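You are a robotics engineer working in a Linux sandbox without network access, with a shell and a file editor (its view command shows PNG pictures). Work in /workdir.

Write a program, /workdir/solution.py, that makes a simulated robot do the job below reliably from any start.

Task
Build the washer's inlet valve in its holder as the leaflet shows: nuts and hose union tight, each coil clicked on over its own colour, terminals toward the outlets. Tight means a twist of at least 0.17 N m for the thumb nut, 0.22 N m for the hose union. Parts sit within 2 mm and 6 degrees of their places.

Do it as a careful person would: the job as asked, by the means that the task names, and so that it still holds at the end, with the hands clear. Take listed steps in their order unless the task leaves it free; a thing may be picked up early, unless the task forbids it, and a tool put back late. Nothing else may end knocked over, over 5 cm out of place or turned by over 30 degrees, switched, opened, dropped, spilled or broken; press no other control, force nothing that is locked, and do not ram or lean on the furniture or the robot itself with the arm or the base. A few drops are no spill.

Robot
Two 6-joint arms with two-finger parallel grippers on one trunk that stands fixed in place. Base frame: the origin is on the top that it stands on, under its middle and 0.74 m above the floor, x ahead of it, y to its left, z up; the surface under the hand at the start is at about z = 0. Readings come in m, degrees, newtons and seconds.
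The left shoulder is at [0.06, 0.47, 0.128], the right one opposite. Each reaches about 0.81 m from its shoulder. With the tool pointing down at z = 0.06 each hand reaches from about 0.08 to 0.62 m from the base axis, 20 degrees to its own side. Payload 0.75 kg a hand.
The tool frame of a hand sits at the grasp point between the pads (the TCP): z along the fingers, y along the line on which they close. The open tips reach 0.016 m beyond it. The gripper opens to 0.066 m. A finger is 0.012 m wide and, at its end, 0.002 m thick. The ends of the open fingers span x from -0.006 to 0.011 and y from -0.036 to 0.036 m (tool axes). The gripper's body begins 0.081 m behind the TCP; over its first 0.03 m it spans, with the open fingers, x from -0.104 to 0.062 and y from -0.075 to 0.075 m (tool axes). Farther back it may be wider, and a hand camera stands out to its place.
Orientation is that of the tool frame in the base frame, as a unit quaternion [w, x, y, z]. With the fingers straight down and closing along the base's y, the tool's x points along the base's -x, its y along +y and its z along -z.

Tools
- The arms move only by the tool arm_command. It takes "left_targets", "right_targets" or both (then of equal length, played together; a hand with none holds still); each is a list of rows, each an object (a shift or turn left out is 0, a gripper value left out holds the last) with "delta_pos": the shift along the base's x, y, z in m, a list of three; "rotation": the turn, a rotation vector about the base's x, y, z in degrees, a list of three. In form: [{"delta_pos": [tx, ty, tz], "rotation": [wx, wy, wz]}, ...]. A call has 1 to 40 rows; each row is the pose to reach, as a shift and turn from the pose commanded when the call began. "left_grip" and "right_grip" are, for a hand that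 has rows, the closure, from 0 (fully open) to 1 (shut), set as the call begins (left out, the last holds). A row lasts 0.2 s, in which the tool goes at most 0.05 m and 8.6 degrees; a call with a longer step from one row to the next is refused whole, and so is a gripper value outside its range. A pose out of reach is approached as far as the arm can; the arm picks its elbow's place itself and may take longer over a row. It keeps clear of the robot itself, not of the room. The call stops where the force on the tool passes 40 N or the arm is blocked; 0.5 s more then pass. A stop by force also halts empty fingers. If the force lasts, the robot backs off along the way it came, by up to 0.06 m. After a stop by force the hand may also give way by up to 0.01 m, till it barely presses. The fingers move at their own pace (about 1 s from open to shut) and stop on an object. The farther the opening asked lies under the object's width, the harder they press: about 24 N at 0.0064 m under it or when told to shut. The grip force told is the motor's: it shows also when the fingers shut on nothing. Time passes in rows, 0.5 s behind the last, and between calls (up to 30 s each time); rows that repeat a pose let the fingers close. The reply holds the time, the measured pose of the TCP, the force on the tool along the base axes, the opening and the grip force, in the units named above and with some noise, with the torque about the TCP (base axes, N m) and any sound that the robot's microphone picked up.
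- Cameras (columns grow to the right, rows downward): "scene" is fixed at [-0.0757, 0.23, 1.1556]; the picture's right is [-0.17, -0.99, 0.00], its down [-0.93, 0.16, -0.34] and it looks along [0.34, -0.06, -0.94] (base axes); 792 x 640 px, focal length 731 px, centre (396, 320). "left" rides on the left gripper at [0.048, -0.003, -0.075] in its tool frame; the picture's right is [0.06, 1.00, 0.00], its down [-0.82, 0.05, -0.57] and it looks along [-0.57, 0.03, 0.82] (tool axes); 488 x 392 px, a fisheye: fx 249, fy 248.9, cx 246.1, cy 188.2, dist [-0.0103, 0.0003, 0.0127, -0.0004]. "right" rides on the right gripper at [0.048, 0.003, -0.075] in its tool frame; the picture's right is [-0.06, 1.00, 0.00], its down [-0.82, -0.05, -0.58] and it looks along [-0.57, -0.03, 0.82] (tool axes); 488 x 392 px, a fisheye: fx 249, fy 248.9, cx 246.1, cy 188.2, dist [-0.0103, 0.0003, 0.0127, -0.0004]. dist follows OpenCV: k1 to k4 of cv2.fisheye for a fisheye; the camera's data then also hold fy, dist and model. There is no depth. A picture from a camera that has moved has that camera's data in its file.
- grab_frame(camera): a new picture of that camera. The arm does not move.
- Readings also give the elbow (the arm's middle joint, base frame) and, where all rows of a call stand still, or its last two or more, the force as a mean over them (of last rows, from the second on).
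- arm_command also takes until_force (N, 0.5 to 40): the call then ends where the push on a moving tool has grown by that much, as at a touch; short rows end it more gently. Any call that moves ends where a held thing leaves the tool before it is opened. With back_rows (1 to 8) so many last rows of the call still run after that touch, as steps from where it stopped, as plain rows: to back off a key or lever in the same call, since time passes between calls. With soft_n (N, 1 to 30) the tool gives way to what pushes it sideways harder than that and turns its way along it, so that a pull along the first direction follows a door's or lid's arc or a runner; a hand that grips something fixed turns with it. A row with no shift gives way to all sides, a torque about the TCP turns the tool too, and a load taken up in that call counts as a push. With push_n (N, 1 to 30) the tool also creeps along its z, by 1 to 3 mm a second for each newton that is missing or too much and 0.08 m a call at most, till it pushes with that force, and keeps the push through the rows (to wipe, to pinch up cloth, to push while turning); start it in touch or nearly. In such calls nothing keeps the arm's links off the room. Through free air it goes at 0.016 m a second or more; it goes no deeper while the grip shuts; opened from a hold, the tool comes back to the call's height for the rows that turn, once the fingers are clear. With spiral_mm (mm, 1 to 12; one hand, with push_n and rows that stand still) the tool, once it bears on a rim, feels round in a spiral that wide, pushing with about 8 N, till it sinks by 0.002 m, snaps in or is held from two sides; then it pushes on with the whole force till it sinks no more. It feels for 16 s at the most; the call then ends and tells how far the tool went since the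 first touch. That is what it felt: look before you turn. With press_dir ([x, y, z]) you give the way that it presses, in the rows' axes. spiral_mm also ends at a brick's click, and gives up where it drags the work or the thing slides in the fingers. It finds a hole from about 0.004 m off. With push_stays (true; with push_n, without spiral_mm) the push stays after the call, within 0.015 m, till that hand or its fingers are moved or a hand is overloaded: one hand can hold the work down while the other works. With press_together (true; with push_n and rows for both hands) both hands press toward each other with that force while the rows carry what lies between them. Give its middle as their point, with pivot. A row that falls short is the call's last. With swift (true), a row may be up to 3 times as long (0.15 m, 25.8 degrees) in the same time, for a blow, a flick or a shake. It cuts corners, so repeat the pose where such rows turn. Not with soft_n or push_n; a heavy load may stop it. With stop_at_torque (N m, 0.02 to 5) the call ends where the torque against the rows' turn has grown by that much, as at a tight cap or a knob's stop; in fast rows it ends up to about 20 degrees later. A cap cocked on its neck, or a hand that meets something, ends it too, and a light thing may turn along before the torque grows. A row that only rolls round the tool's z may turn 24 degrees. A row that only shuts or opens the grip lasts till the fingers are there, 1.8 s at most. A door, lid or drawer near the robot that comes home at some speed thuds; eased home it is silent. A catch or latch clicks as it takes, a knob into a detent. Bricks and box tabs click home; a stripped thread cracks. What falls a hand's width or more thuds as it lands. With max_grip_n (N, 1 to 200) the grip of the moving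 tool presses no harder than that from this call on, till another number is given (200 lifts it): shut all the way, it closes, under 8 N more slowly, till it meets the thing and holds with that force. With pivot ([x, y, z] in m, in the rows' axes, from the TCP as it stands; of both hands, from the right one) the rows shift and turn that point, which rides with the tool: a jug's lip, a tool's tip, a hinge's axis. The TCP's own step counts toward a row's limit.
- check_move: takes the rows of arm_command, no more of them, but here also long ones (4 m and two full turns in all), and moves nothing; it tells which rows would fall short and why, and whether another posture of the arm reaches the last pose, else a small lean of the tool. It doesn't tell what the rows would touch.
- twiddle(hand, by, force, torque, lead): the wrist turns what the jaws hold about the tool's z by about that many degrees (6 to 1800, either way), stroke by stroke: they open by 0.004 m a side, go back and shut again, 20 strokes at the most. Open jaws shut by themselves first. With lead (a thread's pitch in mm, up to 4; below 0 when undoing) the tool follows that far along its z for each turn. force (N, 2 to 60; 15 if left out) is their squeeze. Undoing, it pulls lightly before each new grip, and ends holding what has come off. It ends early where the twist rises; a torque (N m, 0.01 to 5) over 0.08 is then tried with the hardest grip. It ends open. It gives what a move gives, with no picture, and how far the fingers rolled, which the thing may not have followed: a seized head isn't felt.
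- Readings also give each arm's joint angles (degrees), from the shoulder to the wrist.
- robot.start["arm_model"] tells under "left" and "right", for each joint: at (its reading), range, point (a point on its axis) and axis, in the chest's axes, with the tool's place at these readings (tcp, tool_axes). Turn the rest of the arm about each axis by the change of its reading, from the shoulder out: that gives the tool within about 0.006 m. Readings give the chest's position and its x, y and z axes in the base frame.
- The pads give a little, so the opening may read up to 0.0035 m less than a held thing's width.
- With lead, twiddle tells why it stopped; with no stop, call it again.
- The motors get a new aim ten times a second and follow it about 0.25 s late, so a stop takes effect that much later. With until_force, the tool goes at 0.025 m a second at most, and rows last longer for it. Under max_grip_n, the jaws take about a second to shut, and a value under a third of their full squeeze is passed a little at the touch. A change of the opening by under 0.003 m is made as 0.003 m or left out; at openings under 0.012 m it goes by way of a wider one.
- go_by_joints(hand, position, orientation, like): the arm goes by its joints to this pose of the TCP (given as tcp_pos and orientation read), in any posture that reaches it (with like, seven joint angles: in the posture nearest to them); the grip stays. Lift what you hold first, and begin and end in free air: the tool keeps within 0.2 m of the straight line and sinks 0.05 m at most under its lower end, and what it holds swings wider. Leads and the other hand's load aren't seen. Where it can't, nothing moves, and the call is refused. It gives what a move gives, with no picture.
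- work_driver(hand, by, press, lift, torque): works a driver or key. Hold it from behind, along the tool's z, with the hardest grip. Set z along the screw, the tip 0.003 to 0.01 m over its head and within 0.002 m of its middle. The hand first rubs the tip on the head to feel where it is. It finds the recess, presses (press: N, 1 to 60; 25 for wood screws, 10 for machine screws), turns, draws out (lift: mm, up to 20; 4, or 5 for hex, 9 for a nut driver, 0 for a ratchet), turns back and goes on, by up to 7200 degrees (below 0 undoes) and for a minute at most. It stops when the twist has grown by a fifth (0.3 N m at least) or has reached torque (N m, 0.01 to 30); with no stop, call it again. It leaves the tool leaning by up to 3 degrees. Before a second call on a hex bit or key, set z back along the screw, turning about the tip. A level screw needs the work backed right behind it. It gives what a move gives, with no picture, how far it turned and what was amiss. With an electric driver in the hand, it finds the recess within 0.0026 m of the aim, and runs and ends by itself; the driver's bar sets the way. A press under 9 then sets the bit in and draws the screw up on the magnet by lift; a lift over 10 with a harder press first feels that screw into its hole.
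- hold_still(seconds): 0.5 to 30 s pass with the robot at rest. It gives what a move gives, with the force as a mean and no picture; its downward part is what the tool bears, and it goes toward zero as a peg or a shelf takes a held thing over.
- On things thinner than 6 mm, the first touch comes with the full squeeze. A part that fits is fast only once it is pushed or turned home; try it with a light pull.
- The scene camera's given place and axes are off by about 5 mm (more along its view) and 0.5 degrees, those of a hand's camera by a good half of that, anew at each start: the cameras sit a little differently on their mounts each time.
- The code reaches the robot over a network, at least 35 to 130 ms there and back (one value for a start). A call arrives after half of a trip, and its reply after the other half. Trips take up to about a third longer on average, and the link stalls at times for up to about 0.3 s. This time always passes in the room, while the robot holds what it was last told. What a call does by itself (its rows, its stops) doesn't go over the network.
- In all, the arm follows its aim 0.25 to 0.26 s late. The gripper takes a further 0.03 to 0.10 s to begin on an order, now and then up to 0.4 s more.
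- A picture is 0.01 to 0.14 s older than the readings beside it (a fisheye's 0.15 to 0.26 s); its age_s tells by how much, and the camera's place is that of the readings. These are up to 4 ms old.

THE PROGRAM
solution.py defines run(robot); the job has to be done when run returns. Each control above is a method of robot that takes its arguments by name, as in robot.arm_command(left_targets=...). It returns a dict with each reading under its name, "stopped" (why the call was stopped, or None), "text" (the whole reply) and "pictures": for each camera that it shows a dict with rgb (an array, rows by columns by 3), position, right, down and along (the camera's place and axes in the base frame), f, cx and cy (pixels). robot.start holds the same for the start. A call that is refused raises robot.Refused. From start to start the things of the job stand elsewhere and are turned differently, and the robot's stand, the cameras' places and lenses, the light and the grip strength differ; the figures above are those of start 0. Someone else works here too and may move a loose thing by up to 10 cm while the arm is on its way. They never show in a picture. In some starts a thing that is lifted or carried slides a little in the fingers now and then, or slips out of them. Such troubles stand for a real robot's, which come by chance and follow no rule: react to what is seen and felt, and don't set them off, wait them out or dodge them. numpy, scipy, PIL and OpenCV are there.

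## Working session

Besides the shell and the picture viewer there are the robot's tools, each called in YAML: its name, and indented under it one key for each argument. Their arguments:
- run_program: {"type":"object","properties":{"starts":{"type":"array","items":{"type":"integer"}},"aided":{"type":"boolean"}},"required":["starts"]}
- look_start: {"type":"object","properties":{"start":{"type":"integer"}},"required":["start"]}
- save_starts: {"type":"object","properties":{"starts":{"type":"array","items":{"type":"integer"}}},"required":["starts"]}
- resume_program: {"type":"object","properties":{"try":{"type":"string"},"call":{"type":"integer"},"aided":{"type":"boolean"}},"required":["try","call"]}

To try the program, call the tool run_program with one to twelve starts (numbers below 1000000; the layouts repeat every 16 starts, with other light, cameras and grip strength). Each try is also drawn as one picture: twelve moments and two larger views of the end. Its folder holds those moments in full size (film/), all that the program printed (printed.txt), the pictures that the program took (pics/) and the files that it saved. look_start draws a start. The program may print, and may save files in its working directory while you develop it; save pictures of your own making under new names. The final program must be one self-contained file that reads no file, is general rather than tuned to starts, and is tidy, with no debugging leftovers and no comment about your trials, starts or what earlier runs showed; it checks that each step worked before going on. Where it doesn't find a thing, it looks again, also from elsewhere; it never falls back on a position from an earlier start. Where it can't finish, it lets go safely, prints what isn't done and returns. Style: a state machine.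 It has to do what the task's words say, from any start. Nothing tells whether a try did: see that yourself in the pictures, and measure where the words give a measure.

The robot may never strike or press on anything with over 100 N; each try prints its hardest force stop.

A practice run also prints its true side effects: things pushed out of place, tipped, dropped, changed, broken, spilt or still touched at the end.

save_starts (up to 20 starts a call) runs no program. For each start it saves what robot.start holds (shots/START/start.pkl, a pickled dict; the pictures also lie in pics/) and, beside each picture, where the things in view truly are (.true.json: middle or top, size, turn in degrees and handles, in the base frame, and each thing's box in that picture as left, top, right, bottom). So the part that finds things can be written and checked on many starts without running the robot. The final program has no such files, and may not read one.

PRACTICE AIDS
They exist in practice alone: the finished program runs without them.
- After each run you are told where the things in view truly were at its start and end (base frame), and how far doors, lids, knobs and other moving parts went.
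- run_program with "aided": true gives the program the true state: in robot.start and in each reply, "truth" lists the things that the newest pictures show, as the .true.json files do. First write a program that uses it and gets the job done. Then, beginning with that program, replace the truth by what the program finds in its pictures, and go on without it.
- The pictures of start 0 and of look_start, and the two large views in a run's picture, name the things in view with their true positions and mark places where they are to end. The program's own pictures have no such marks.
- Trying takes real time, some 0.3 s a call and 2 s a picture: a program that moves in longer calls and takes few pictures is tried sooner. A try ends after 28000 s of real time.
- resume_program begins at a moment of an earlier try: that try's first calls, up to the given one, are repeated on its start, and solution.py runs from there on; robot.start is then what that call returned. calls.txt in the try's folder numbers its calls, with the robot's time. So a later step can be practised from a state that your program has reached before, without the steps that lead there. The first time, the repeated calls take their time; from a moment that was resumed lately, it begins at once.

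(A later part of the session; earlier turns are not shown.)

```bash
cd /workdir && cat src/h_room.py src/i_steps.py
```

```text
# ---------------------------------------------------------------- room for the hand

def hand_points(opening):
    """Points all over the gripper, in the tool's frame."""
    points = []
    for back in (0, 2, 4, 7, 10, 14, 19, 25, 32, 40, 50, 62, 78):
        xs = np.linspace(-0.6 - 0.36 * back, 30 if back > 55 else 7.9 + 0.18 * back, 3 + back // 10)
        ys = opening / 2 / MM + np.linspace(0, min(2 + 0.5 * back, 32), 2 + back // 12)
        points += [(x, side * y, 16.5 - back) for x in xs for y in ys for side in (-1, 1)]
    points += [(x, y, z) for x in np.linspace(-104, 62, 10) for y in np.linspace(-75, 75, 9) for z in (-81, -111)]
    points += [(x, y, -66) for x in (35, 50, 65) for y in (-18, 0, 18)]
    return np.array(points) * MM


class Room:
    """The things that were found, and where the table is bare besides."""

    CELL = 4 * MM
    LOW, HIGH = np.array([-0.15, -0.65]), np.array([0.85, 0.75])
    LEAN = 0.3          # whatever else stands on the table (the leaflet) is taken to lean back by this much

    def __init__(self):
        self.things, self.mishaps = [], []      # a mishap is a pose at which the hand lately met with trouble
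        self.grid = np.stack(np.meshgrid(*map(np.arange, self.LOW, self.HIGH, [self.CELL] * 2), [0], indexing="ij"), -1)[:, :, 0]
        self.free = np.zeros(self.grid.shape[:2], np.float32)

    def map_table(self, views):
        bare, seen = np.zeros((2,) + self.free.shape)
        for view in views:
            pixels = view.pixels(self.grid)
            weight = sample(view.clear, pixels) * (((self.grid - view.pose.p) ** 2).sum(2) < 0.4 ** 2)
            bare, seen = bare + weight * sample(table_mask(view.image, view.arm), pixels), seen + weight
        known = cv2.morphologyEx((bare > 0.3 * seen + 0.1).astype(np.uint8), cv2.MORPH_OPEN, np.ones((5, 5)))
        for thing in self.things:
            near = thing.distance(self.grid.reshape(-1, 3) + thing.pose.p[2] * EZ) < 16 * MM
            known |= near.reshape(known.shape)
        known = cv2.morphologyEx(known, cv2.MORPH_CLOSE, np.ones((5, 5)))
        self.free = self.CELL * (cv2.distanceTransform(known, cv2.DIST_L2, 5) - cv2.distanceTransform(1 - known, cv2.DIST_L2, 5))

    def from_unknown(self, points):
        cells = (points[None, :, 1::-1] - self.LOW[::-1]) / self.CELL
        return sample(self.free, cells)[0] + self.LEAN * points[:, 2]

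    def from_things(self, points, but=()):
        distance = np.full(len(points), 0.1)
        for thing in self.things:
            near = np.linalg.norm(points - thing.pose.p, axis=1) < thing.kind.radius + thing.kind.height + 0.04
            if thing not in but and near.any():
                distance[near] = np.minimum(distance[near], thing.distance(points[near]))
        return distance

    def of_kind(self, kind):
        return [thing for thing in self.things if thing.kind is kind]


class Grip:
    """How a kind of thing is taken: between which heights and across what width (mm), and in which ways.
    It is put in only with the hand at one of the pitches; a spare pitch will do to move it about on the table.
    The fingers need room only till it is within drop (mm) of its seat."""

    def __init__(self, span, width, pitches=(0,), spare=(), yaws=(0,), spots=((0, 0),), rolls=(0,), squeeze=66,
                 turns=False, drop=0):
        self.span, self.width, self.turns, self.drop = np.array(span) * MM, width * MM, turns, drop * MM
        self.shut, self.wide = max(width - squeeze, 0) * MM, self.width + 2 * PICK_GAP
        self.detour = 2.5 if spare else 6           # the cost beyond which setting it down halfway is weighed
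        self.ways, self.spare_ways = (
            [(abs(pitch) / 25 + (abs(roll) / 8) ** 2 + np.hypot(*np.subtract(spot, spots[0])) / 15,
              self.tool_pose(np.array(spot) * MM, yaw * DEG, pitch * DEG, roll * DEG))
             for pitch in chosen for yaw in yaws for spot in spots for roll in rolls] for chosen in (pitches, spare))

    def tool_pose(self, spot, yaw, pitch, roll):
        """The tool's pose in the thing's frame."""
        axes = hand_axes(yaw, pitch) @ turn(roll * EX)
        middle = self.span.mean()
        depth = (middle - self.span[0] - 4.2 * MM * abs(np.sin(pitch))) / np.cos(pitch)
        across = 0 if self.turns else 3.7 * MM - 0.09 * depth       # what is to be turned is held on the wrist's axis
        return Pose(np.r_[spot, middle] - axes @ (across, 0, 16.5 * MM - depth), axes)


class Pinch:
    """How a thing is taken where it fell: at which of its points and across what width (mm), closing along which of its
    axes. Let go askew by up to leeway (degrees), it still drops onto its foot."""

    def __init__(self, point, width, leeway, axis=EY, squeeze=66):
        self.point, self.width, self.leeway, self.axis = np.array(point) * MM, width * MM, leeway * DEG, axis
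        self.shut, self.wide = max(width - squeeze, 0) * MM, (width + 7) * MM


PICK_GAP, PLACE_GAP = 5 * MM, 2.5 * MM      # between a finger and the thing, on the way down and up
TIP_CORNERS = np.array([(x, 0, 16.5) for x in (-0.6, 7.9)]) * MM


def lift_needed(tool, floor):
    """How far the tool has to rise for its tips to be above that height."""
    return max(floor - tool(TIP_CORNERS)[:, 2].min(), 0)


def stance_cost(arm, room, tool, opening, but):
    """How awkward it is for the hand to stand there and rise from there; infinite where it cannot."""
    points = tool(hand_points(opening))
    bulk = np.linalg.norm(points - tool.p, axis=1) > 0.07       # far from the tips, the hand's place is less sure
    clearance = points[bulk, 2].min() - 4 * MM if points[:, 2].min() > 0 else 0
    for rise in (0, 12 * MM, 24 * MM):
        if clearance > 0.4 * MM:
            clearance = min(clearance, (room.from_things(points + rise * EZ, but) - 4 * MM * bulk).min())
    clearance = min(clearance, np.hypot(*(points - arm.shoulder)[:, :2].T).min() - arm.GIRTH)
    joints = arm.posture(tool) if clearance > 0.4 * MM else None
    intrusion = max(0.01 - room.from_unknown(points).min(), 0)
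    if joints is None or intrusion > 0.05 or arm.posture(tool.raised(0.04)) is None:
        return np.inf
    elbow, bend, wrist = np.degrees(joints[[2, 4, 5]])
    mishaps = np.reshape([tool.way_to(pose) for pose in room.mishaps], (-1, 6)) / (0.04, 0.04, 0.1, 0.5, 0.5, 0.5)
    return (4 * np.exp(-clearance / (3 * MM)) + intrusion / 0.01 + 3 * np.exp(-(mishaps ** 2).sum(1)).sum()
            + (max(55 - elbow, 0, elbow - 140, 40 - bend) / 15) ** 2 + (wrist / 150) ** 4)


class Route:
    """A way for one arm to bring a thing from where it is to a goal, which for a relay is on the table."""

    def __init__(self, cost, arm, grip, hold, start, goal, relay=False):
        self.cost, self.arm, self.grip, self.hold = cost, arm, grip, hold
        self.start, self.goal, self.relay = start, goal, relay


def cheapest(found):
    return sorted((route for route in found if route.cost < np.inf), key=lambda route: route.cost)


def routes(arm, room, thing, goal, grip, start=None, spare=False):
    """The arm's ways of doing that, best first."""
    found, start = [], start or thing.pose
    if max(arm.radius(start.p), arm.radius(goal.p)) < 0.72:
        for cost, hold in sorted(grip.ways + grip.spare_ways * spare, key=lambda way: way[0]):
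            if any(route.cost < cost + 0.6 for route in found):
                break
            hold = hold.raised(lift_needed(hold, 0.5 * MM - min(start.p[2], goal.p[2])))
            ends = [sorted(((stance_cost(arm, room, pose.raised(rise) @ hold, grip.width + 2 * gap, [thing]), k, pose)
                            for k, pose in enumerate(thing.kind.alike(end))), key=lambda entry: entry[:2])[:3]
                    for end, gap, rise in ((start, PICK_GAP, 0), (goal, PLACE_GAP, grip.drop))]
            found += [Route(cost + a + b, arm, grip, hold, first, last) for a, _, first in ends[0] for b, _, last in ends[1]]
    return cheapest(found)


def free_spots(arms, room, thing, count):
    """Places on the bare table that these arms reach well, the best first."""
    spots = room.grid[::3, ::3].reshape(-1, 3)
    space = np.minimum(room.from_unknown(spots), room.from_things(spots + 5 * MM * EZ, [thing])) - thing.kind.radius
    reach = np.max([abs(np.linalg.norm(spots[:, :2] - arm.shoulder[:2], axis=1) - 0.35) for arm in arms], 0)
    merit = np.minimum(space, 0.045 * (3 - len(arms))) - reach + np.minimum(np.linalg.norm(spots, axis=1), 0.17) - (space < 0.015)
    for _ in range(count):
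        best = merit.argmax()
        merit[np.linalg.norm(spots - spots[best], axis=1) < 0.04] = -np.inf
        if space[best] > 5 * MM:
            yield spots[best]


def asides(room, thing, route):
    """The ways of leaving a route's load on a free spot instead, best first."""
    arm, grip, hold = route.arm, route.grip, route.hold
    goals = [upright(*spot, yaw * DEG) for spot in free_spots([arm], room, thing, 3) for yaw in range(0, 360, 45)]
    return cheapest(Route(stance_cost(arm, room, goal @ hold, grip.wide, [thing]), arm, grip, hold, route.start, goal, True)
                    for goal in goals)


def relays(giver, taker, room, thing, goal, grip):
    """The giver's ways of setting a thing down on the table where the taker can fetch it to the goal, best first."""
    found = []
    for spot in free_spots((giver, taker), room, thing, 4):
        spot = upright(*spot, goal.yaw)
        first = routes(giver, room, thing, spot, grip, spare=True)
        second = first and routes(taker, room, thing, goal, grip, spot)
        found += [Route(route.cost + second[0].cost, giver, grip, route.hold, route.start, route.goal, True)
                  for route in first if second]
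        if any(route.cost < 3 for route in found):
            break
    return cheapest(found)


# ---------------------------------------------------------------- standing a fallen thing up

STEEP, LEVEL = np.radians([-46, -40, -34, -26, 34, 42, 48, 54]), np.radians([-20, 0, 20])     # pitches of the hand


def pinchings(arm, room, thing, start, pitches):
    """The arm's ways of taking a thing where it fell, as routes that go nowhere, best first."""
    found, lying = [], Thing(thing.kind, start)
    for rank, pinch in enumerate(PINCHES.get(thing.kind, ())):
        poses = sorted(thing.kind.alike(start)[:12], key=lambda pose: abs(pose.R[2] @ pinch.axis))
        slants = np.abs([pose.R[2] @ pinch.axis for pose in poses])
        for pose, side, pitch in product(poses[:(slants < min(slants[0] + 0.1, 0.35)).sum()], (-1, 1), pitches):
            across = side * pose.R @ pinch.axis
            axes = hand_axes(np.arctan2(-across[0], across[1]), pitch)
            axes = turn(np.cross(axes[:, 1], across)) @ axes
            for depth in (12, 14.5):
                tool = Pose(pose(pinch.point) - axes @ np.array([3.3, 0, depth]) * MM, axes)
                tool = tool.raised(lift_needed(tool, lying.bottom + 0.9 * MM))
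                cost = stance_cost(arm, room, tool, pinch.wide, [thing]) + max(pitch, 0) + 0.3 * rank + 0.5 * (depth - 12)
                if cost < np.inf and min(lying.distance(tool.raised(rise)(hand_points(pinch.wide))).min()
                                         for rise in (0, 8 * MM, 16 * MM)) > 1 * MM:
                    found.append(Route(cost, arm, pinch, pose.inverse @ tool, pose, pose))
                    break
    return cheapest(found)


def tippings(arm, room, thing, start, pitches, tilt):
    """The arm's ways of setting a fallen thing down on a free spot at about that tilt, best first."""
    kind, options, found = thing.kind, {}, []
    for taking, pitch in product(pinchings(arm, room, thing, start, pitches), pitches):
        lying = Thing(kind, kind.grounded(kind.centred(hand_axes(0, pitch) @ taking.hold.R.T)))
        askew = abs(lying.pose.tilt - tilt) / (20 * DEG if tilt else min(taking.grip.leeway, 20 * DEG if pitches is LEVEL else np.inf))
        if askew < 1:
            cost = taking.cost + 3 * askew ** 2 + (lying.middle[2] - 15 * MM) / (8 * MM) * (kind is COIL)
            pose = lying.pose.raised(lift_needed(lying.pose @ taking.hold, 0.9 * MM))
            options.setdefault((pitch, round(pose.tilt / DEG), round(lying.top / MM)), (cost, taking, pose))
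    spots = list(free_spots([arm], room, thing, 5)) if options else []
    for cost, taking, lying in sorted(options.values(), key=lambda option: option[0]):
        if not any(route.cost < cost + 0.6 for route in found):
            for spot, heading in product(spots, np.arange(8) * 45 * DEG):
                goal = upright(*spot, arm.azimuth(spot) + heading) @ lying
                more = stance_cost(arm, room, goal @ taking.hold, taking.grip.wide, [thing])
                found.append(Route(cost + more, arm, taking.grip, taking.hold, taking.start, goal, True))
    return cheapest(found)


def turnings(arms, room, thing):
    """The ways of giving a fallen thing a quarter turn toward standing, or of moving a thing to where it is easier to take."""
    def best(start, pitches, tilt):
        return cheapest(route for arm in arms for route in tippings(arm, room, thing, start, pitches, tilt))

    stance = min(thing.kind.stances, key=lambda stance: abs(stance.tilt - thing.pose.tilt))
    if not thing.fallen:
        return best(thing.pose, LEVEL, 0)
    tilt = 90 * DEG if thing.pose.tilt > 150 * DEG else 0
    found = best(thing.pose, STEEP, tilt)
    if not any(route.cost < 6 for route in found):
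        for move in best(thing.pose, LEVEL, stance.tilt)[:8]:
            move.cost += min([route.cost for route in best(move.goal, STEEP, tilt)] + [12]) + 1
            found.append(move)
            if move.cost < 6:
                break
    return cheapest(found)


# ---------------------------------------------------------------- the leaflet's steps

LEANS = (0, -15, -25, 15, 25, 35)
GRIPS = {
    BODY: Grip((4, 16.5), 32, (0, 10, 20), yaws=(90,), spots=((0, 30), (0, 33))),
    DIAPHRAGM: Grip((10, 16), 12, LEANS, squeeze=7.5),
    PLUNGER: Grip((17, 30), 7, LEANS),
    TUBE: Grip((25, 42), 17.3, LEANS),
    PLATE: Grip((-3.5, 7.5), 32, (0, 15, 25, 35), spots=((0, 0), (-12, 0)), rolls=(0, -4, 4, -8, 8), drop=2.5),
    NUT: Grip((3, 14), 22, spare=LEANS[1:], turns=True),
    STRAINER: Grip((18, 28), 12, LEANS),
    SEAL: Grip((0.5, 5.5), 24, spare=LEANS[1:], squeeze=3.2),
    UNION: Grip((4, 19), 35, spare=LEANS[1:], turns=True),
    COIL: Grip((18, 26), 30, spare=LEANS[1:], yaws=(90, -90)),
}
PINCHES = {
    BODY: [Pinch((0, 30, 10), 32, 20, EX), Pinch((-60, 0, 14), 36, 20), Pinch((60, 0, 14), 36, 20)],
    DIAPHRAGM: [Pinch((0, 0, 1.5), 23, 45, squeeze=11), Pinch((0, 0, 12), 12, 45, squeeze=7.5)],
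    PLUNGER: [Pinch((0, 0, 21), 7, 3), Pinch((0, 0, 9), 7, 3)],
    TUBE: [Pinch((0, 0, 6.5), 30, 25), Pinch((0, 0, 20), 17.3, 25), Pinch((0, 0, 33), 17.3, 25)],
    PLATE: [Pinch((x, 0, 2), 32, 20) for x in (0, -20, 20, -45, 45, -65, 65)],
    NUT: [Pinch((0, 0, 8.6), 22, 25), Pinch((0, 7, 7), 14, 25, EZ)],
    STRAINER: [Pinch((0, 0, 14), 24, 35), Pinch((0, 0, 5), 17.2, 35), Pinch((0, 0, 23), 12, 35)],
    SEAL: [Pinch((0, 0, 3), 24, 45, squeeze=3.2)],
    UNION: [Pinch((0, 0, 10), 35, 35), Pinch((0, 0, 32), 17, 35)],
    COIL: [Pinch((0, 0, 13), 30, 30, EX), Pinch((0, -4, 10.5), 38, 30)],
}
THREADS = {NUT: (1 * MM, 0.17), UNION: (1.8 * MM, 0.22)}      # pitch, and twist when tight
MOUTHS = {PLUNGER: [(0, 0, z) for z in (10, 11, 12)], TUBE: spots_round(10, 4.3)}     # dark till it sits in its seat
STRADDLE = {BODY: (27, 24), DIAPHRAGM: (6, 16), PLUNGER: (0, 30), TUBE: (6, 42), PLATE: (22, 4), STRAINER: (6, 28),
            SEAL: (17, 5), COIL: (21, 26)}      # opening and height (mm) at which the fingertips can press a thing down


class Step:
    """One thing to put in. Its seat is in the body's frame; it meets its guides at these heights above the seat, and
    comes to rest on its thread at rest above it."""

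    def __init__(self, name, kind, seat, *guides, rest=0.0):
        self.name, self.kind, self.seat = name, kind, Pose(np.array(seat) * MM)
        self.guides, self.entry, self.rest = np.array(guides) * MM, guides[0] * MM, rest * MM


SIDES = {-80: "left", -40: "left", 0: "middle", 40: "right", 80: "right"}
BODY_IN_HOLDER = Pose((0, -15 * MM, 12 * MM))
STEPS = ([Step("valve body", BODY, (0, 0, 0), 13)]
         + [Step(SIDES[x] + " diaphragm", DIAPHRAGM, (x, 0, 15), 9) for x in BORES]
         + [Step(SIDES[x] + " plunger", PLUNGER, (x, 0, 21), 10) for x in BORES]
         + [Step(SIDES[x] + " guide tube", TUBE, (x, 0, 19.5), 31.5, 11.5) for x in BORES]
         + [Step("clamp plate", PLATE, (0, 0, 28), 33.5, 19.5)]
         + [Step(SIDES[x] + " thumb nut", NUT, (x, 0, 32), 16, rest=5.7) for x in STUDS]
         + [Step("strainer", STRAINER, (0, INLET, 32), 13), Step("seal", SEAL, (0, INLET, 32 + FLANGE), 11.8),
            Step("hose union", UNION, (0, INLET, 37.7), 8.5, rest=5.6)]
         + [Step(SIDES[x] + " coil", COIL, (x, 0, 32), 29.5) for x in (0, -40, 40)])
```

```bash
cd /workdir && cat src/j_find.py; sed -n 1,260p src/k_job.py
```

```text
# ---------------------------------------------------------------- telling the things apart

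TRUNK = 0.07        # the radius of the robot's own foot
RACK_HOLES = [Pose((side * x * MM, 0, 5 * MM)) for x in (-15.3, 24.7, 64.7) for side in (-1, 1)]


def hue(colour):
    return np.angle(np.log(colour) @ np.exp(2j * np.pi * np.arange(3) / 3))


def coil_colour(coil):
    return "red" if hue(coil.colour) < 27 * DEG else "yellow" if hue(coil.colour) < 58 * DEG else "green"


def ring_colours(body, views):
    """The colours of the three outlets' rings, in the order of the bores."""
    hues = [hue(colour_of(body, views, [(x + across, -22, 15.2) for across in (-1.5, 0, 1.5)], [body])) for x in BORES]
    return [("red", "yellow", "green")[rank] for rank in np.argsort(np.argsort(hues))]


def coloured_like(kind, colour):
    """Whether a colour, in shares of the table's, is one that this kind of thing can have."""
    red, green = np.log(colour[:2] / colour[2])
    grey = 0.1 < red < 0.75 and abs(green - 0.4 * red) < 0.15
    return {DIAPHRAGM: colour[0] < 0.3 and colour.max() < 0.7, STRAINER: red < -0.1 and colour[2] > 0.65,
            PLUNGER: -0.2 < red < 0.95 and colour[2] > 0.45,
            TUBE: grey and colour[0] > 1.1, UNION: grey and 0.6 < colour[0] < 1.9, PLATE: grey,
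            NUT: red > 0.75 and green > 0.5 * red and colour[0] > 0.35,
            SEAL: red > 0.8 and green < 0.65 * red and colour[0] > 0.5,
            COIL: max(red, green) > 0.25 and colour.max() > 0.35}.get(kind, True)


def stands_free(thing, views, others):
    """Whether bare table shows round a thing, wherever the others do not hide it: not so round a printed picture."""
    points = circle_points(thing.middle * (1, 1, 0), thing.kind.radius + 30 * MM, EX, EY, 4 * MM)[0]
    bare = np.concatenate([table_mask(colours_at(view, points, others + [thing]), view.arm)
                           for view in best_views(thing.kind, thing.pose, views)])
    return bare.sum() + 4 > 0.45 * len(bare)


def right_way_up(coil, views):
    """A coil that stands on one of its ends is upright if its terminals show from above, as a thin line of brass."""
    ends = sorted([coil.pose, COIL.flipped(coil.pose)], key=lambda pose: pose.tilt)
    across = ends[0](np.array([(x, y, 24.5) for y in np.linspace(-21.8, -16.2, 9) for x in (-5.5, -3.5, 3.5, 5.5)]) * MM)
    lines = []
    for view in views:
        colours = colours_at(view, across, []) / view.arm.table_colour
        if len(colours) == len(across):
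            brass = (colours[:, 1] - colours[:, 2]).reshape(9, 4).mean(1)
            lines += [brass[k] - max(brass[:k].min(), brass[k + 1:].min()) for k in (3, 4, 5)]
    say("brass", np.array(lines))  # DEV
    if lines:
        coil.pose = ends[int(max(lines) < 0.08)]
    return coil


def apart(thing, others):
    return all(other.distance(thing.pose([(0, 0, 0.75 * thing.kind.height)]))[0] > 2 * MM for other in others)


def surest(found, views, count, things):
    """The first so many of these (merit, thing) that look like their kind and do not take each other's room."""
    kept = []
    for merit, thing in sorted(found, key=lambda entry: -entry[0]):
        if (len(kept) < count and apart(thing, kept) and coloured_like(thing.kind, thing.colour)
                and stands_free(thing, views, things)):
            kept.append(thing)
    return kept


def seen_in(views, thing, things, spread=FLAT, **options):
    """A thing, with its colour, as the best of these views show it among the other things."""
    views, blockers = best_views(thing.kind, thing.pose, views), thing.neighbours(things)
    if thing.kind is PLUNGER and spread is FLAT:        # so thin that one edge is easily taken for the other
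        seen = fit_around(PLUNGER, thing.pose, views, blockers)
    else:
        seen = fit(thing.kind, thing.pose, views, spread, blockers=blockers, **options)
    seen.colour = colour_of(seen, views, blockers=blockers)
    return seen


def usual_poses(kind, height, maps, count, things):
    """The likeliest poses, each with its score, of so many things that stand as they were laid out."""
    if kind is PLUNGER:
        return [(0.3, rack.pose @ hole) for rack in things if rack.kind is RACK for hole in RACK_HOLES]
    return maps.candidates(kind, Pose(height * EZ), count + (2 if kind.period else 8))


def find(kind, height, maps, count, things):
    """Up to so many things of a kind, besides these things, that stand as they were laid out."""
    seen = [(score, seen_in(maps.views, Thing(kind, pose), things))
            for score, pose in usual_poses(kind, height, maps, count, things) if apart(Thing(kind, pose), things)]
    found = [(score + thing.support, thing) for score, thing in seen if thing.support > 0.42 and apart(thing, things)]
    return surest(found, maps.views, count, things)


def rests(thing, things):
    """Whether a thing there would touch the table or something else, and reach into nothing."""
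    edges, core = thing.pose(joined(piece.edges(EZ, 3 * MM) for piece in thing.kind.shape)[0]), thing.pose(thing.kind.core)
    near = thing.neighbours(things)
    return (abs(min([edges[:, 2].min()] + [other.gap(edges).min() for other in near])) < 3 * MM
            and all((other.gap(core) < -1 * MM).mean() < 0.1 for other in near))


def strangers(views, things):
    """Places where several views show something small on the bare table that is none of these things."""
    places, found = [], []
    for view in views:
        _, _, stats, centres = cv2.connectedComponentsWithStats((table_mask(view.image, view.arm) * view.clear == 0).astype(np.uint8))
        for area, ray in zip(stats[1:, cv2.CC_STAT_AREA], view.lens.rays(centres[1:]) @ view.pose.R.T):
            reach = (view.pose.p[2] - 8 * MM) / max(-ray[2], 1e-3)
            place = view.pose.p + reach * ray
            if reach < 0.5 and 8 * MM < np.sqrt(area) * reach / view.lens.focal[0] < 50 * MM and not any(
                    thing.distance([place])[0] < 15 * MM or np.linalg.norm(thing.middle - place) < 25 * MM for thing in things):
                places.append(place)
    places = np.reshape([place for place in places if np.linalg.norm(place) > TRUNK], (-1, 3))
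    while len(places):
        near = np.linalg.norm(places[:, None] - places, axis=2) < 15 * MM
        most = near[near.sum(1).argmax()]
        if most.sum() < 2:
            break
        found.append(places[most].mean(0))
        places = places[np.linalg.norm(places - found[-1], axis=1) > 0.06]
    return found


def find_lost(kind, height, maps, count, things):
    """As find, for things that may have fallen: they lie anyhow, on the table or on and against what stands there."""
    views = [blind_to(things, view) for view in maps.views]
    lying = [one for stance in kind.stances for one in maps.candidates(kind, stance, count + 6)]
    perched = list(lying)
    for base in things:
        corners = base.pose(base.kind.corners)[:, :2]
        low, high = np.maximum(corners.min(0) - 25 * MM, maps.low), np.minimum(corners.max(0) + 25 * MM, maps.high)
        if base.kind in (HOLDER, RACK, STAND) and (high - low).min() > 30 * MM:
            above = EdgeMaps(views, low, high)
            perched += [one for z in range(4, 53 if base.kind is HOLDER else 21, 8) for stance in kind.stances
                        for one in above.candidates(kind, stance.raised(z * MM), 3)]
    perched = [(score, pose) for score, pose in perched
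               if all(np.median(other.distance(pose.raised(8 * MM)(kind.spots))) > 2 * MM for other in things)]
    seen = [(0.05, seen_in(views, Thing(kind, pose), things)) for _, pose in lying]
    seen += [(0, seen_in(views, Thing(kind, pose), things, LOOSE, reaches=(6, 4, 3, 2, 1.5, 1.5)))
             for _, pose in sorted(perched, key=lambda entry: -entry[0])[:40]]
    found = [(bonus + thing.support, thing) for bonus, thing in seen if thing.support > 0.42 and rests(thing, things)]
    if height:
        found += [(0.15 + thing.support, thing) for thing in find(kind, height, maps, count, things)]
    for merit, thing in sorted(found, key=lambda entry: -entry[0])[:4]: say('   cand', thing, thing.pose.tilt / DEG, merit, thing.colour)  # DEV
    return [right_way_up(thing, best_views(kind, thing.pose, maps.views)) if kind is COIL and np.sin(thing.pose.tilt) < 0.4
            else thing for thing in surest(found, maps.views, count, things)]


# ---------------------------------------------------------------- the job

# Poses round each shoulder: radius, azimuth, height, heading from the azimuth, pitch.
SURVEY = {
    "left": [(.45, -60, .14, 0, -20), (.5, -60, .14, -120, -20), (.4, -60, .14, -40, -20), (.4, -60, .1, 80, -20),
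             (.5, -75, .14, 80, -20), (.45, -70, .08, 40, 0), (.3, -75, .14, -120, -20), (.3, -80, .09, 0, 25),
             (.25, -90, .14, 40, -20), (.2, -105, .14, 40, -20), (.25, -60, .09, -60, 0), (.35, -45, .1, 40, 25),
             (.3, -45, .14, -40, -20), (.25, -30, .14, -80, -20), (.25, -15, .14, -120, -20),
             (.25, -15, .14, -80, -20), (.25, -15, .14, 120, -20), (.25, -30, .14, 120, -20)],
    "right": [(.45, 45, .14, 40, -20), (.5, 45, .1, 40, -20), (.5, 30, .1, 40, -20), (.4, 30, .09, 40, 25),
              (.45, 30, .1, 0, -20), (.45, 45, .1, 0, -20), (.5, 45, .1, -40, -20), (.5, 45, .14, -120, -20),
              (.55, 60, .09, 0, 25), (.5, 75, .14, -80, -20), (.45, 75, .14, -120, -20), (.3, 75, .14, -120, -20),
              (.2, 75, .14, -80, -20), (.25, 75, .14, 0, -20), (.32, 80, .14, 0, -20), (.35, 55, .09, 60, 0),
              (.3, 35, .12, -40, 0)]}
PARK = {"left": (.24, -35, .2, 0, 0), "right": (.24, 20, .2, 0, 0)}
TABLE = np.array([(-0.03, -0.45), (0.66, 0.54)])
STOCK = ((HOLDER, 1, 0), (BODY, 1, 0), (PLATE, 1, 14), (RACK, 1, 0), (SEAL, 1, 22), (COIL, 3, 0), (UNION, 1, 0),
         (NUT, 2, 0), (TUBE, 3, 0), (DIAPHRAGM, 3, 0), (STRAINER, 1, 0), (PLUNGER, 3, 5))   # count, height (mm)
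FINGERTIPS = Pose(16.5 * MM * EZ)               # on the wrist's axis
PADS = Pose(np.array([3.7, 0, 16.5]) * MM)      # between the middles of the tips
IN_HAND = np.array([1.5 * MM, 0.2 * MM, 2 * MM, 0.3 * DEG, 3 * DEG, 0.3 * DEG])     # along the tool's axes
UNMOVED = np.array([0.4 * MM, 0.2 * MM, 0.2 * MM, 0.3 * DEG, 0.3 * DEG, 0.3 * DEG])
IN_POCKET = np.array([1 * MM, 1 * MM, 0.1 * MM, 0.03 * DEG, 0.03 * DEG, 0.5 * DEG])
IN_SEAT = np.array([1 * MM, 1 * MM, 3 * MM, 4 * DEG, 4 * DEG, 3 * DEG])
SEATED = np.array([2 * MM, 2 * MM, 2.5 * MM, 6 * DEG, 6 * DEG, 5 * DEG])
FEELERS = MM * np.array([0 * EX, 0 * EX, EX, -EX, EY, -EY, 2 * EX, -2 * EX])      # how to aim off, try by try


def round_shoulder(arm, radius, azimuth, z, heading, pitch):
    place = arm.shoulder[:2] + radius * np.array([np.cos(azimuth * DEG), np.sin(azimuth * DEG)])
    return Pose(np.r_[place, z], hand_axes((azimuth + heading) * DEG, pitch * DEG))


class Job:
    """A state machine: each state is a method that returns the next one, or raises Trouble."""

    PATIENCE = 12       # troubles that one step may meet

    def __init__(self, robot):
        self.robot = robot
        self.arms = [Arm(robot, side) for side in ("left", "right")]
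        self.arm = self.arms[0]             # the one that works; the other is parked
        self.room, self.built, self.todo = Room(), [], list(STEPS)
        self.calibration_views, self.surveys = [], 0
        self.leads = []                     # places where a missing thing may lie
        self.troubles = self.misses = self.tamps = 0        # in this step; a miss is a time it did not go in
        self.thing = self.held = None       # the thing being put in, and its pose in the tool's frame
        self.felt_home = False              # whether the hand felt it reach its seat, come tight or click

    def run(self):
        state = self.begin
        while state:
            checkpoint(self, state)  # DEV
            try:
                state = state()
            except (Trouble, self.robot.Refused) as trouble:
                print("%s: %s" % (self.todo[0].name if self.todo else "end", trouble))
                self.troubles += 1
                state = self.after_trouble(state)

    def after_trouble(self, state):
        if state == self.finish:
            return None
        if state == self.give_up:
            return self.finish
        if self.troubles > self.PATIENCE:
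            return self.give_up
        if state in (self.screw, self.screw_again, self.press, self.tamp):
            return self.let_go
        if state in (self.locate, self.take, self.carry, self.set_down):
            self.room.mishaps.append(self.arm.pose)
        return state if state == self.survey else self.recover

    # ------------------------------------------------------------ moving about

    def use(self, arm):
        if arm is not self.arm:
            self.park()
            arm.read(self.arm.reply)
            self.arm = arm

    def nearer_arm(self, point):
        return min(self.arms, key=lambda arm: arm.radius(point))

    def park(self):
        self.travel(round_shoulder(self.arm, *PARK[self.arm.side]))

    @property
    def skyline(self):
        """The height of the tallest thing."""
        return max([0.05] + [thing.top for thing in self.built])

    @property
    def hang(self):
        """How far the hand or its load reaches under the TCP."""
        return max(20 * MM, self.arm.pose.p[2] - self.load.bottom) if self.held else 20 * MM

    @property
    def load(self):
        return Thing(self.thing.kind, self.arm.pose @ self.held)

    def travel(self, goal, opening=None):
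        """Goes to a pose over the top of everything."""
        arm, height = self.arm, self.skyline + 28 * MM + self.hang
        arm.move(*arm.way_up(arm.pose, height), *arm.way_up(goal, height)[::-1], goal, opening=opening)

    def rise(self, top):
        """Draws the hand and its load slowly up till they are clear of that height."""
        self.arm.move(*self.arm.way_up(self.arm.pose, top + 6 * MM + self.hang), pace=0.008)

    def look_from(self, places):
        """Views from those of these poses round the shoulder that the arm can take."""
        arm, views = self.arm, []
        for radius, azimuth, z, heading, pitch in places:
            pose = round_shoulder(arm, radius, azimuth, max(z, self.skyline + 0.05) if self.built else z, heading, pitch)
            if arm.posture(pose) is not None:
                (arm.move if views else self.travel)(pose, opening=arm.WIDEST)
                views.append(arm.view())
        return views

    def look_round(self, point, spread):
        """Views of a place from four sides."""
        self.use(self.nearer_arm(point))
        arm = self.arm
        radius, azimuth = np.clip(arm.radius(point), 0.2 + spread, 0.5 - spread), arm.azimuth(point)
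        return self.look_from([(radius + spread * out, (azimuth + spread * side / radius) / DEG, 0.12, heading, -20)
                               for out, side, heading in ((0, 1, -100), (-1, 0, -30), (1, 0, 30), (0, -1, 100))])

    # ------------------------------------------------------------ finding the things

    def begin(self):
        self.arm = self.arms[1]
        self.use(self.arms[0])
        return self.survey

    def survey(self):
        """Looks all over the table, from other places each time; the first views also calibrate the arms."""
        change = np.array([-0.01, 4, 0, 12, 0]) * (0, 1, -1)[self.surveys % 3]
        self.surveys += 1
        views = []
        for arm in sorted(self.arms, key=lambda arm: arm is not self.arm):
            self.use(arm)
            views += self.look_from(SURVEY[arm.side] + change)
        if not self.room.things:
            self.calibration_views += views
            if min(calibrate(self.arms, self.calibration_views)) < 150:
                raise Trouble("the hands' views of the table do not agree")
        self.calibration_views = []
        self.take_stock(views, TABLE)
        self.room.map_table(views)
        self.leads = strangers(views, self.room.things) if self.missing else []
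        return self.survey if self.missing and self.surveys == 1 else self.choose

    def search(self):
        """Looks for the step's thing where it was last, then wherever something unknown showed, then everywhere."""
        if self.thing:
            self.room.things.remove(self.thing)
            self.leads, self.thing = [self.thing.middle], None
        visited = []
        while self.leads and len(visited) < 4:
            place = self.leads.pop(0)
            views = self.look_round(place, 0.06)
            self.take_stock(views, place[:2] + [[-0.17], [0.17]], place)
            if not {HOLDER, self.todo[0].kind} & set(self.missing):
                return self.choose
            visited.append(place)
            self.leads += [lead for lead in strangers(views, self.room.things)
                           if np.linalg.norm(np.array(visited + self.leads) - lead, axis=1).min() > 0.06]
            say("leads", *self.leads)  # DEV
        self.troubles += 3
        return self.survey

    @property
    def missing(self):
        return [kind for kind, count, _ in STOCK if len(self.room.of_kind(kind)) < count]

    def take_stock(self, views, window, middle=None):
        """Forgets the loose things that the views no longer show, and adds the missing ones that they do show."""
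        room, maps = self.room, EdgeMaps(views, *window)
        for thing in list(room.things):
            if thing not in self.built and thing.kind not in (HOLDER, STAND) and (
                    middle is None or np.linalg.norm(thing.pose.p - middle) < 0.08):
                room.things.remove(thing)
                seen = seen_in(views, thing, room.things)
                if seen.support > 0.38 and coloured_like(seen.kind, seen.colour):
                    room.things.append(seen)
                else: say("forgot", seen)  # DEV
        for kind, count, usual in STOCK:
            missing = count - len(room.of_kind(kind))
            if missing:
                lost = self.surveys > 1 or middle is not None
                found = (find_lost if lost else find)(kind, usual * MM, maps, missing, room.things)
                room.things += found + [Thing(STAND, plate.pose.raised(-usual * MM)) for plate in found
                                        if kind is PLATE and not room.of_kind(STAND) and plate.bottom > 13 * MM]
                if found: say("found", *found)  # DEV

    # ------------------------------------------------------------ fetching

    def choose(self):
        """Picks the thing for the next step, the arm and the way to hold it."""
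        if not self.todo:
            return self.finish
        self.step = step = self.todo[0]
        loose = [thing for thing in self.room.of_kind(step.kind) if thing not in self.built
                 and (step.kind is not COIL or coil_colour(thing) == self.rings[BORES.index(round(step.seat.p[0] / MM))])]
        if not loose or not self.room.of_kind(HOLDER):
            raise Trouble("not found")
        relayed = self.thing
        for thing in sorted(loose, key=lambda thing: (thing is not relayed, np.linalg.norm(thing.pose.p - self.seat().p))):
            found = not thing.fallen and self.bringings(thing, thing is relayed) or turnings(self.arms, self.room, thing)
            if found:
                break
        else:
            raise Trouble("no hand can bring it from where it is")
        self.thing, self.route = thing, min(found, key=lambda route: route.cost + route.relay)
        self.grip, self.felt_home, self.route.arm.clicked = self.route.grip, False, False
        self.turned = self.seat().inverse @ self.route.goal
        say("==", step.name, self.route.arm.side, self.route.cost, "relay" * self.route.relay, "r", self.route.arm.radius(self.route.start.p), self.route.arm.radius(self.route.goal.p), "lean", np.arccos(-(self.route.start @ self.route.hold).R[2, 2]) / DEG, np.arccos(-(self.route.goal @ self.route.hold).R[2, 2]) / DEG, "tilt", self.route.start.tilt / DEG, self.route.goal.tilt / DEG)  # DEV
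        return self.locate

    def bringings(self, thing, relayed):
        """The ways of bringing a standing thing to its seat, with one hand or by way of the table."""
        goal, grip = self.seat(), GRIPS[thing.kind]
        found = [route for arm in self.arms for route in routes(arm, self.room, thing, goal, grip)]
        if any(route.cost < grip.detour or relayed for route in found):
            return found
        return found + relays(self.nearer_arm(thing.pose.p), self.nearer_arm(goal.p), self.room, thing, goal, grip)

    def seat(self):
        if self.step.kind is BODY:
            return self.room.of_kind(HOLDER)[0].pose @ BODY_IN_HOLDER
        return self.built[0].pose @ self.step.seat

    def holding(self):
        arm, grip = self.arm, self.grip
        least = grip.shut - 2 * MM if grip.shut else grip.width - 5 * MM
        return arm.squeeze > 0.8 and least < arm.opening < grip.width + 1 * MM

    @property
    def load_kind(self):
        """The load's shape in the fingers; the soft things, which are not squeezed all the way, give."""
        share = min((self.arm.opening + 1 * MM) / self.grip.width, 1) if self.grip.shut else 1
        return self.thing.kind.squashed(share)

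    def locate(self):
        """Brings the open hand over the thing and finds its exact place."""
        route, thing = self.route, self.thing
        self.use(route.arm)
        arm, kind, blockers = self.arm, thing.kind, thing.neighbours(self.room.things)
        tool, opening = route.start @ route.hold, self.grip.wide
        above = tool.raised(lift_needed(tool, thing.top + 8 * MM))
        if kind is PLUNGER:         # only its long sides show well, so it takes two views to place it
            self.travel(above.raised(15 * MM), opening)
            views = [arm.side_view()]
            arm.move(above)
        else:
            self.travel(above, opening)
            views = []
```

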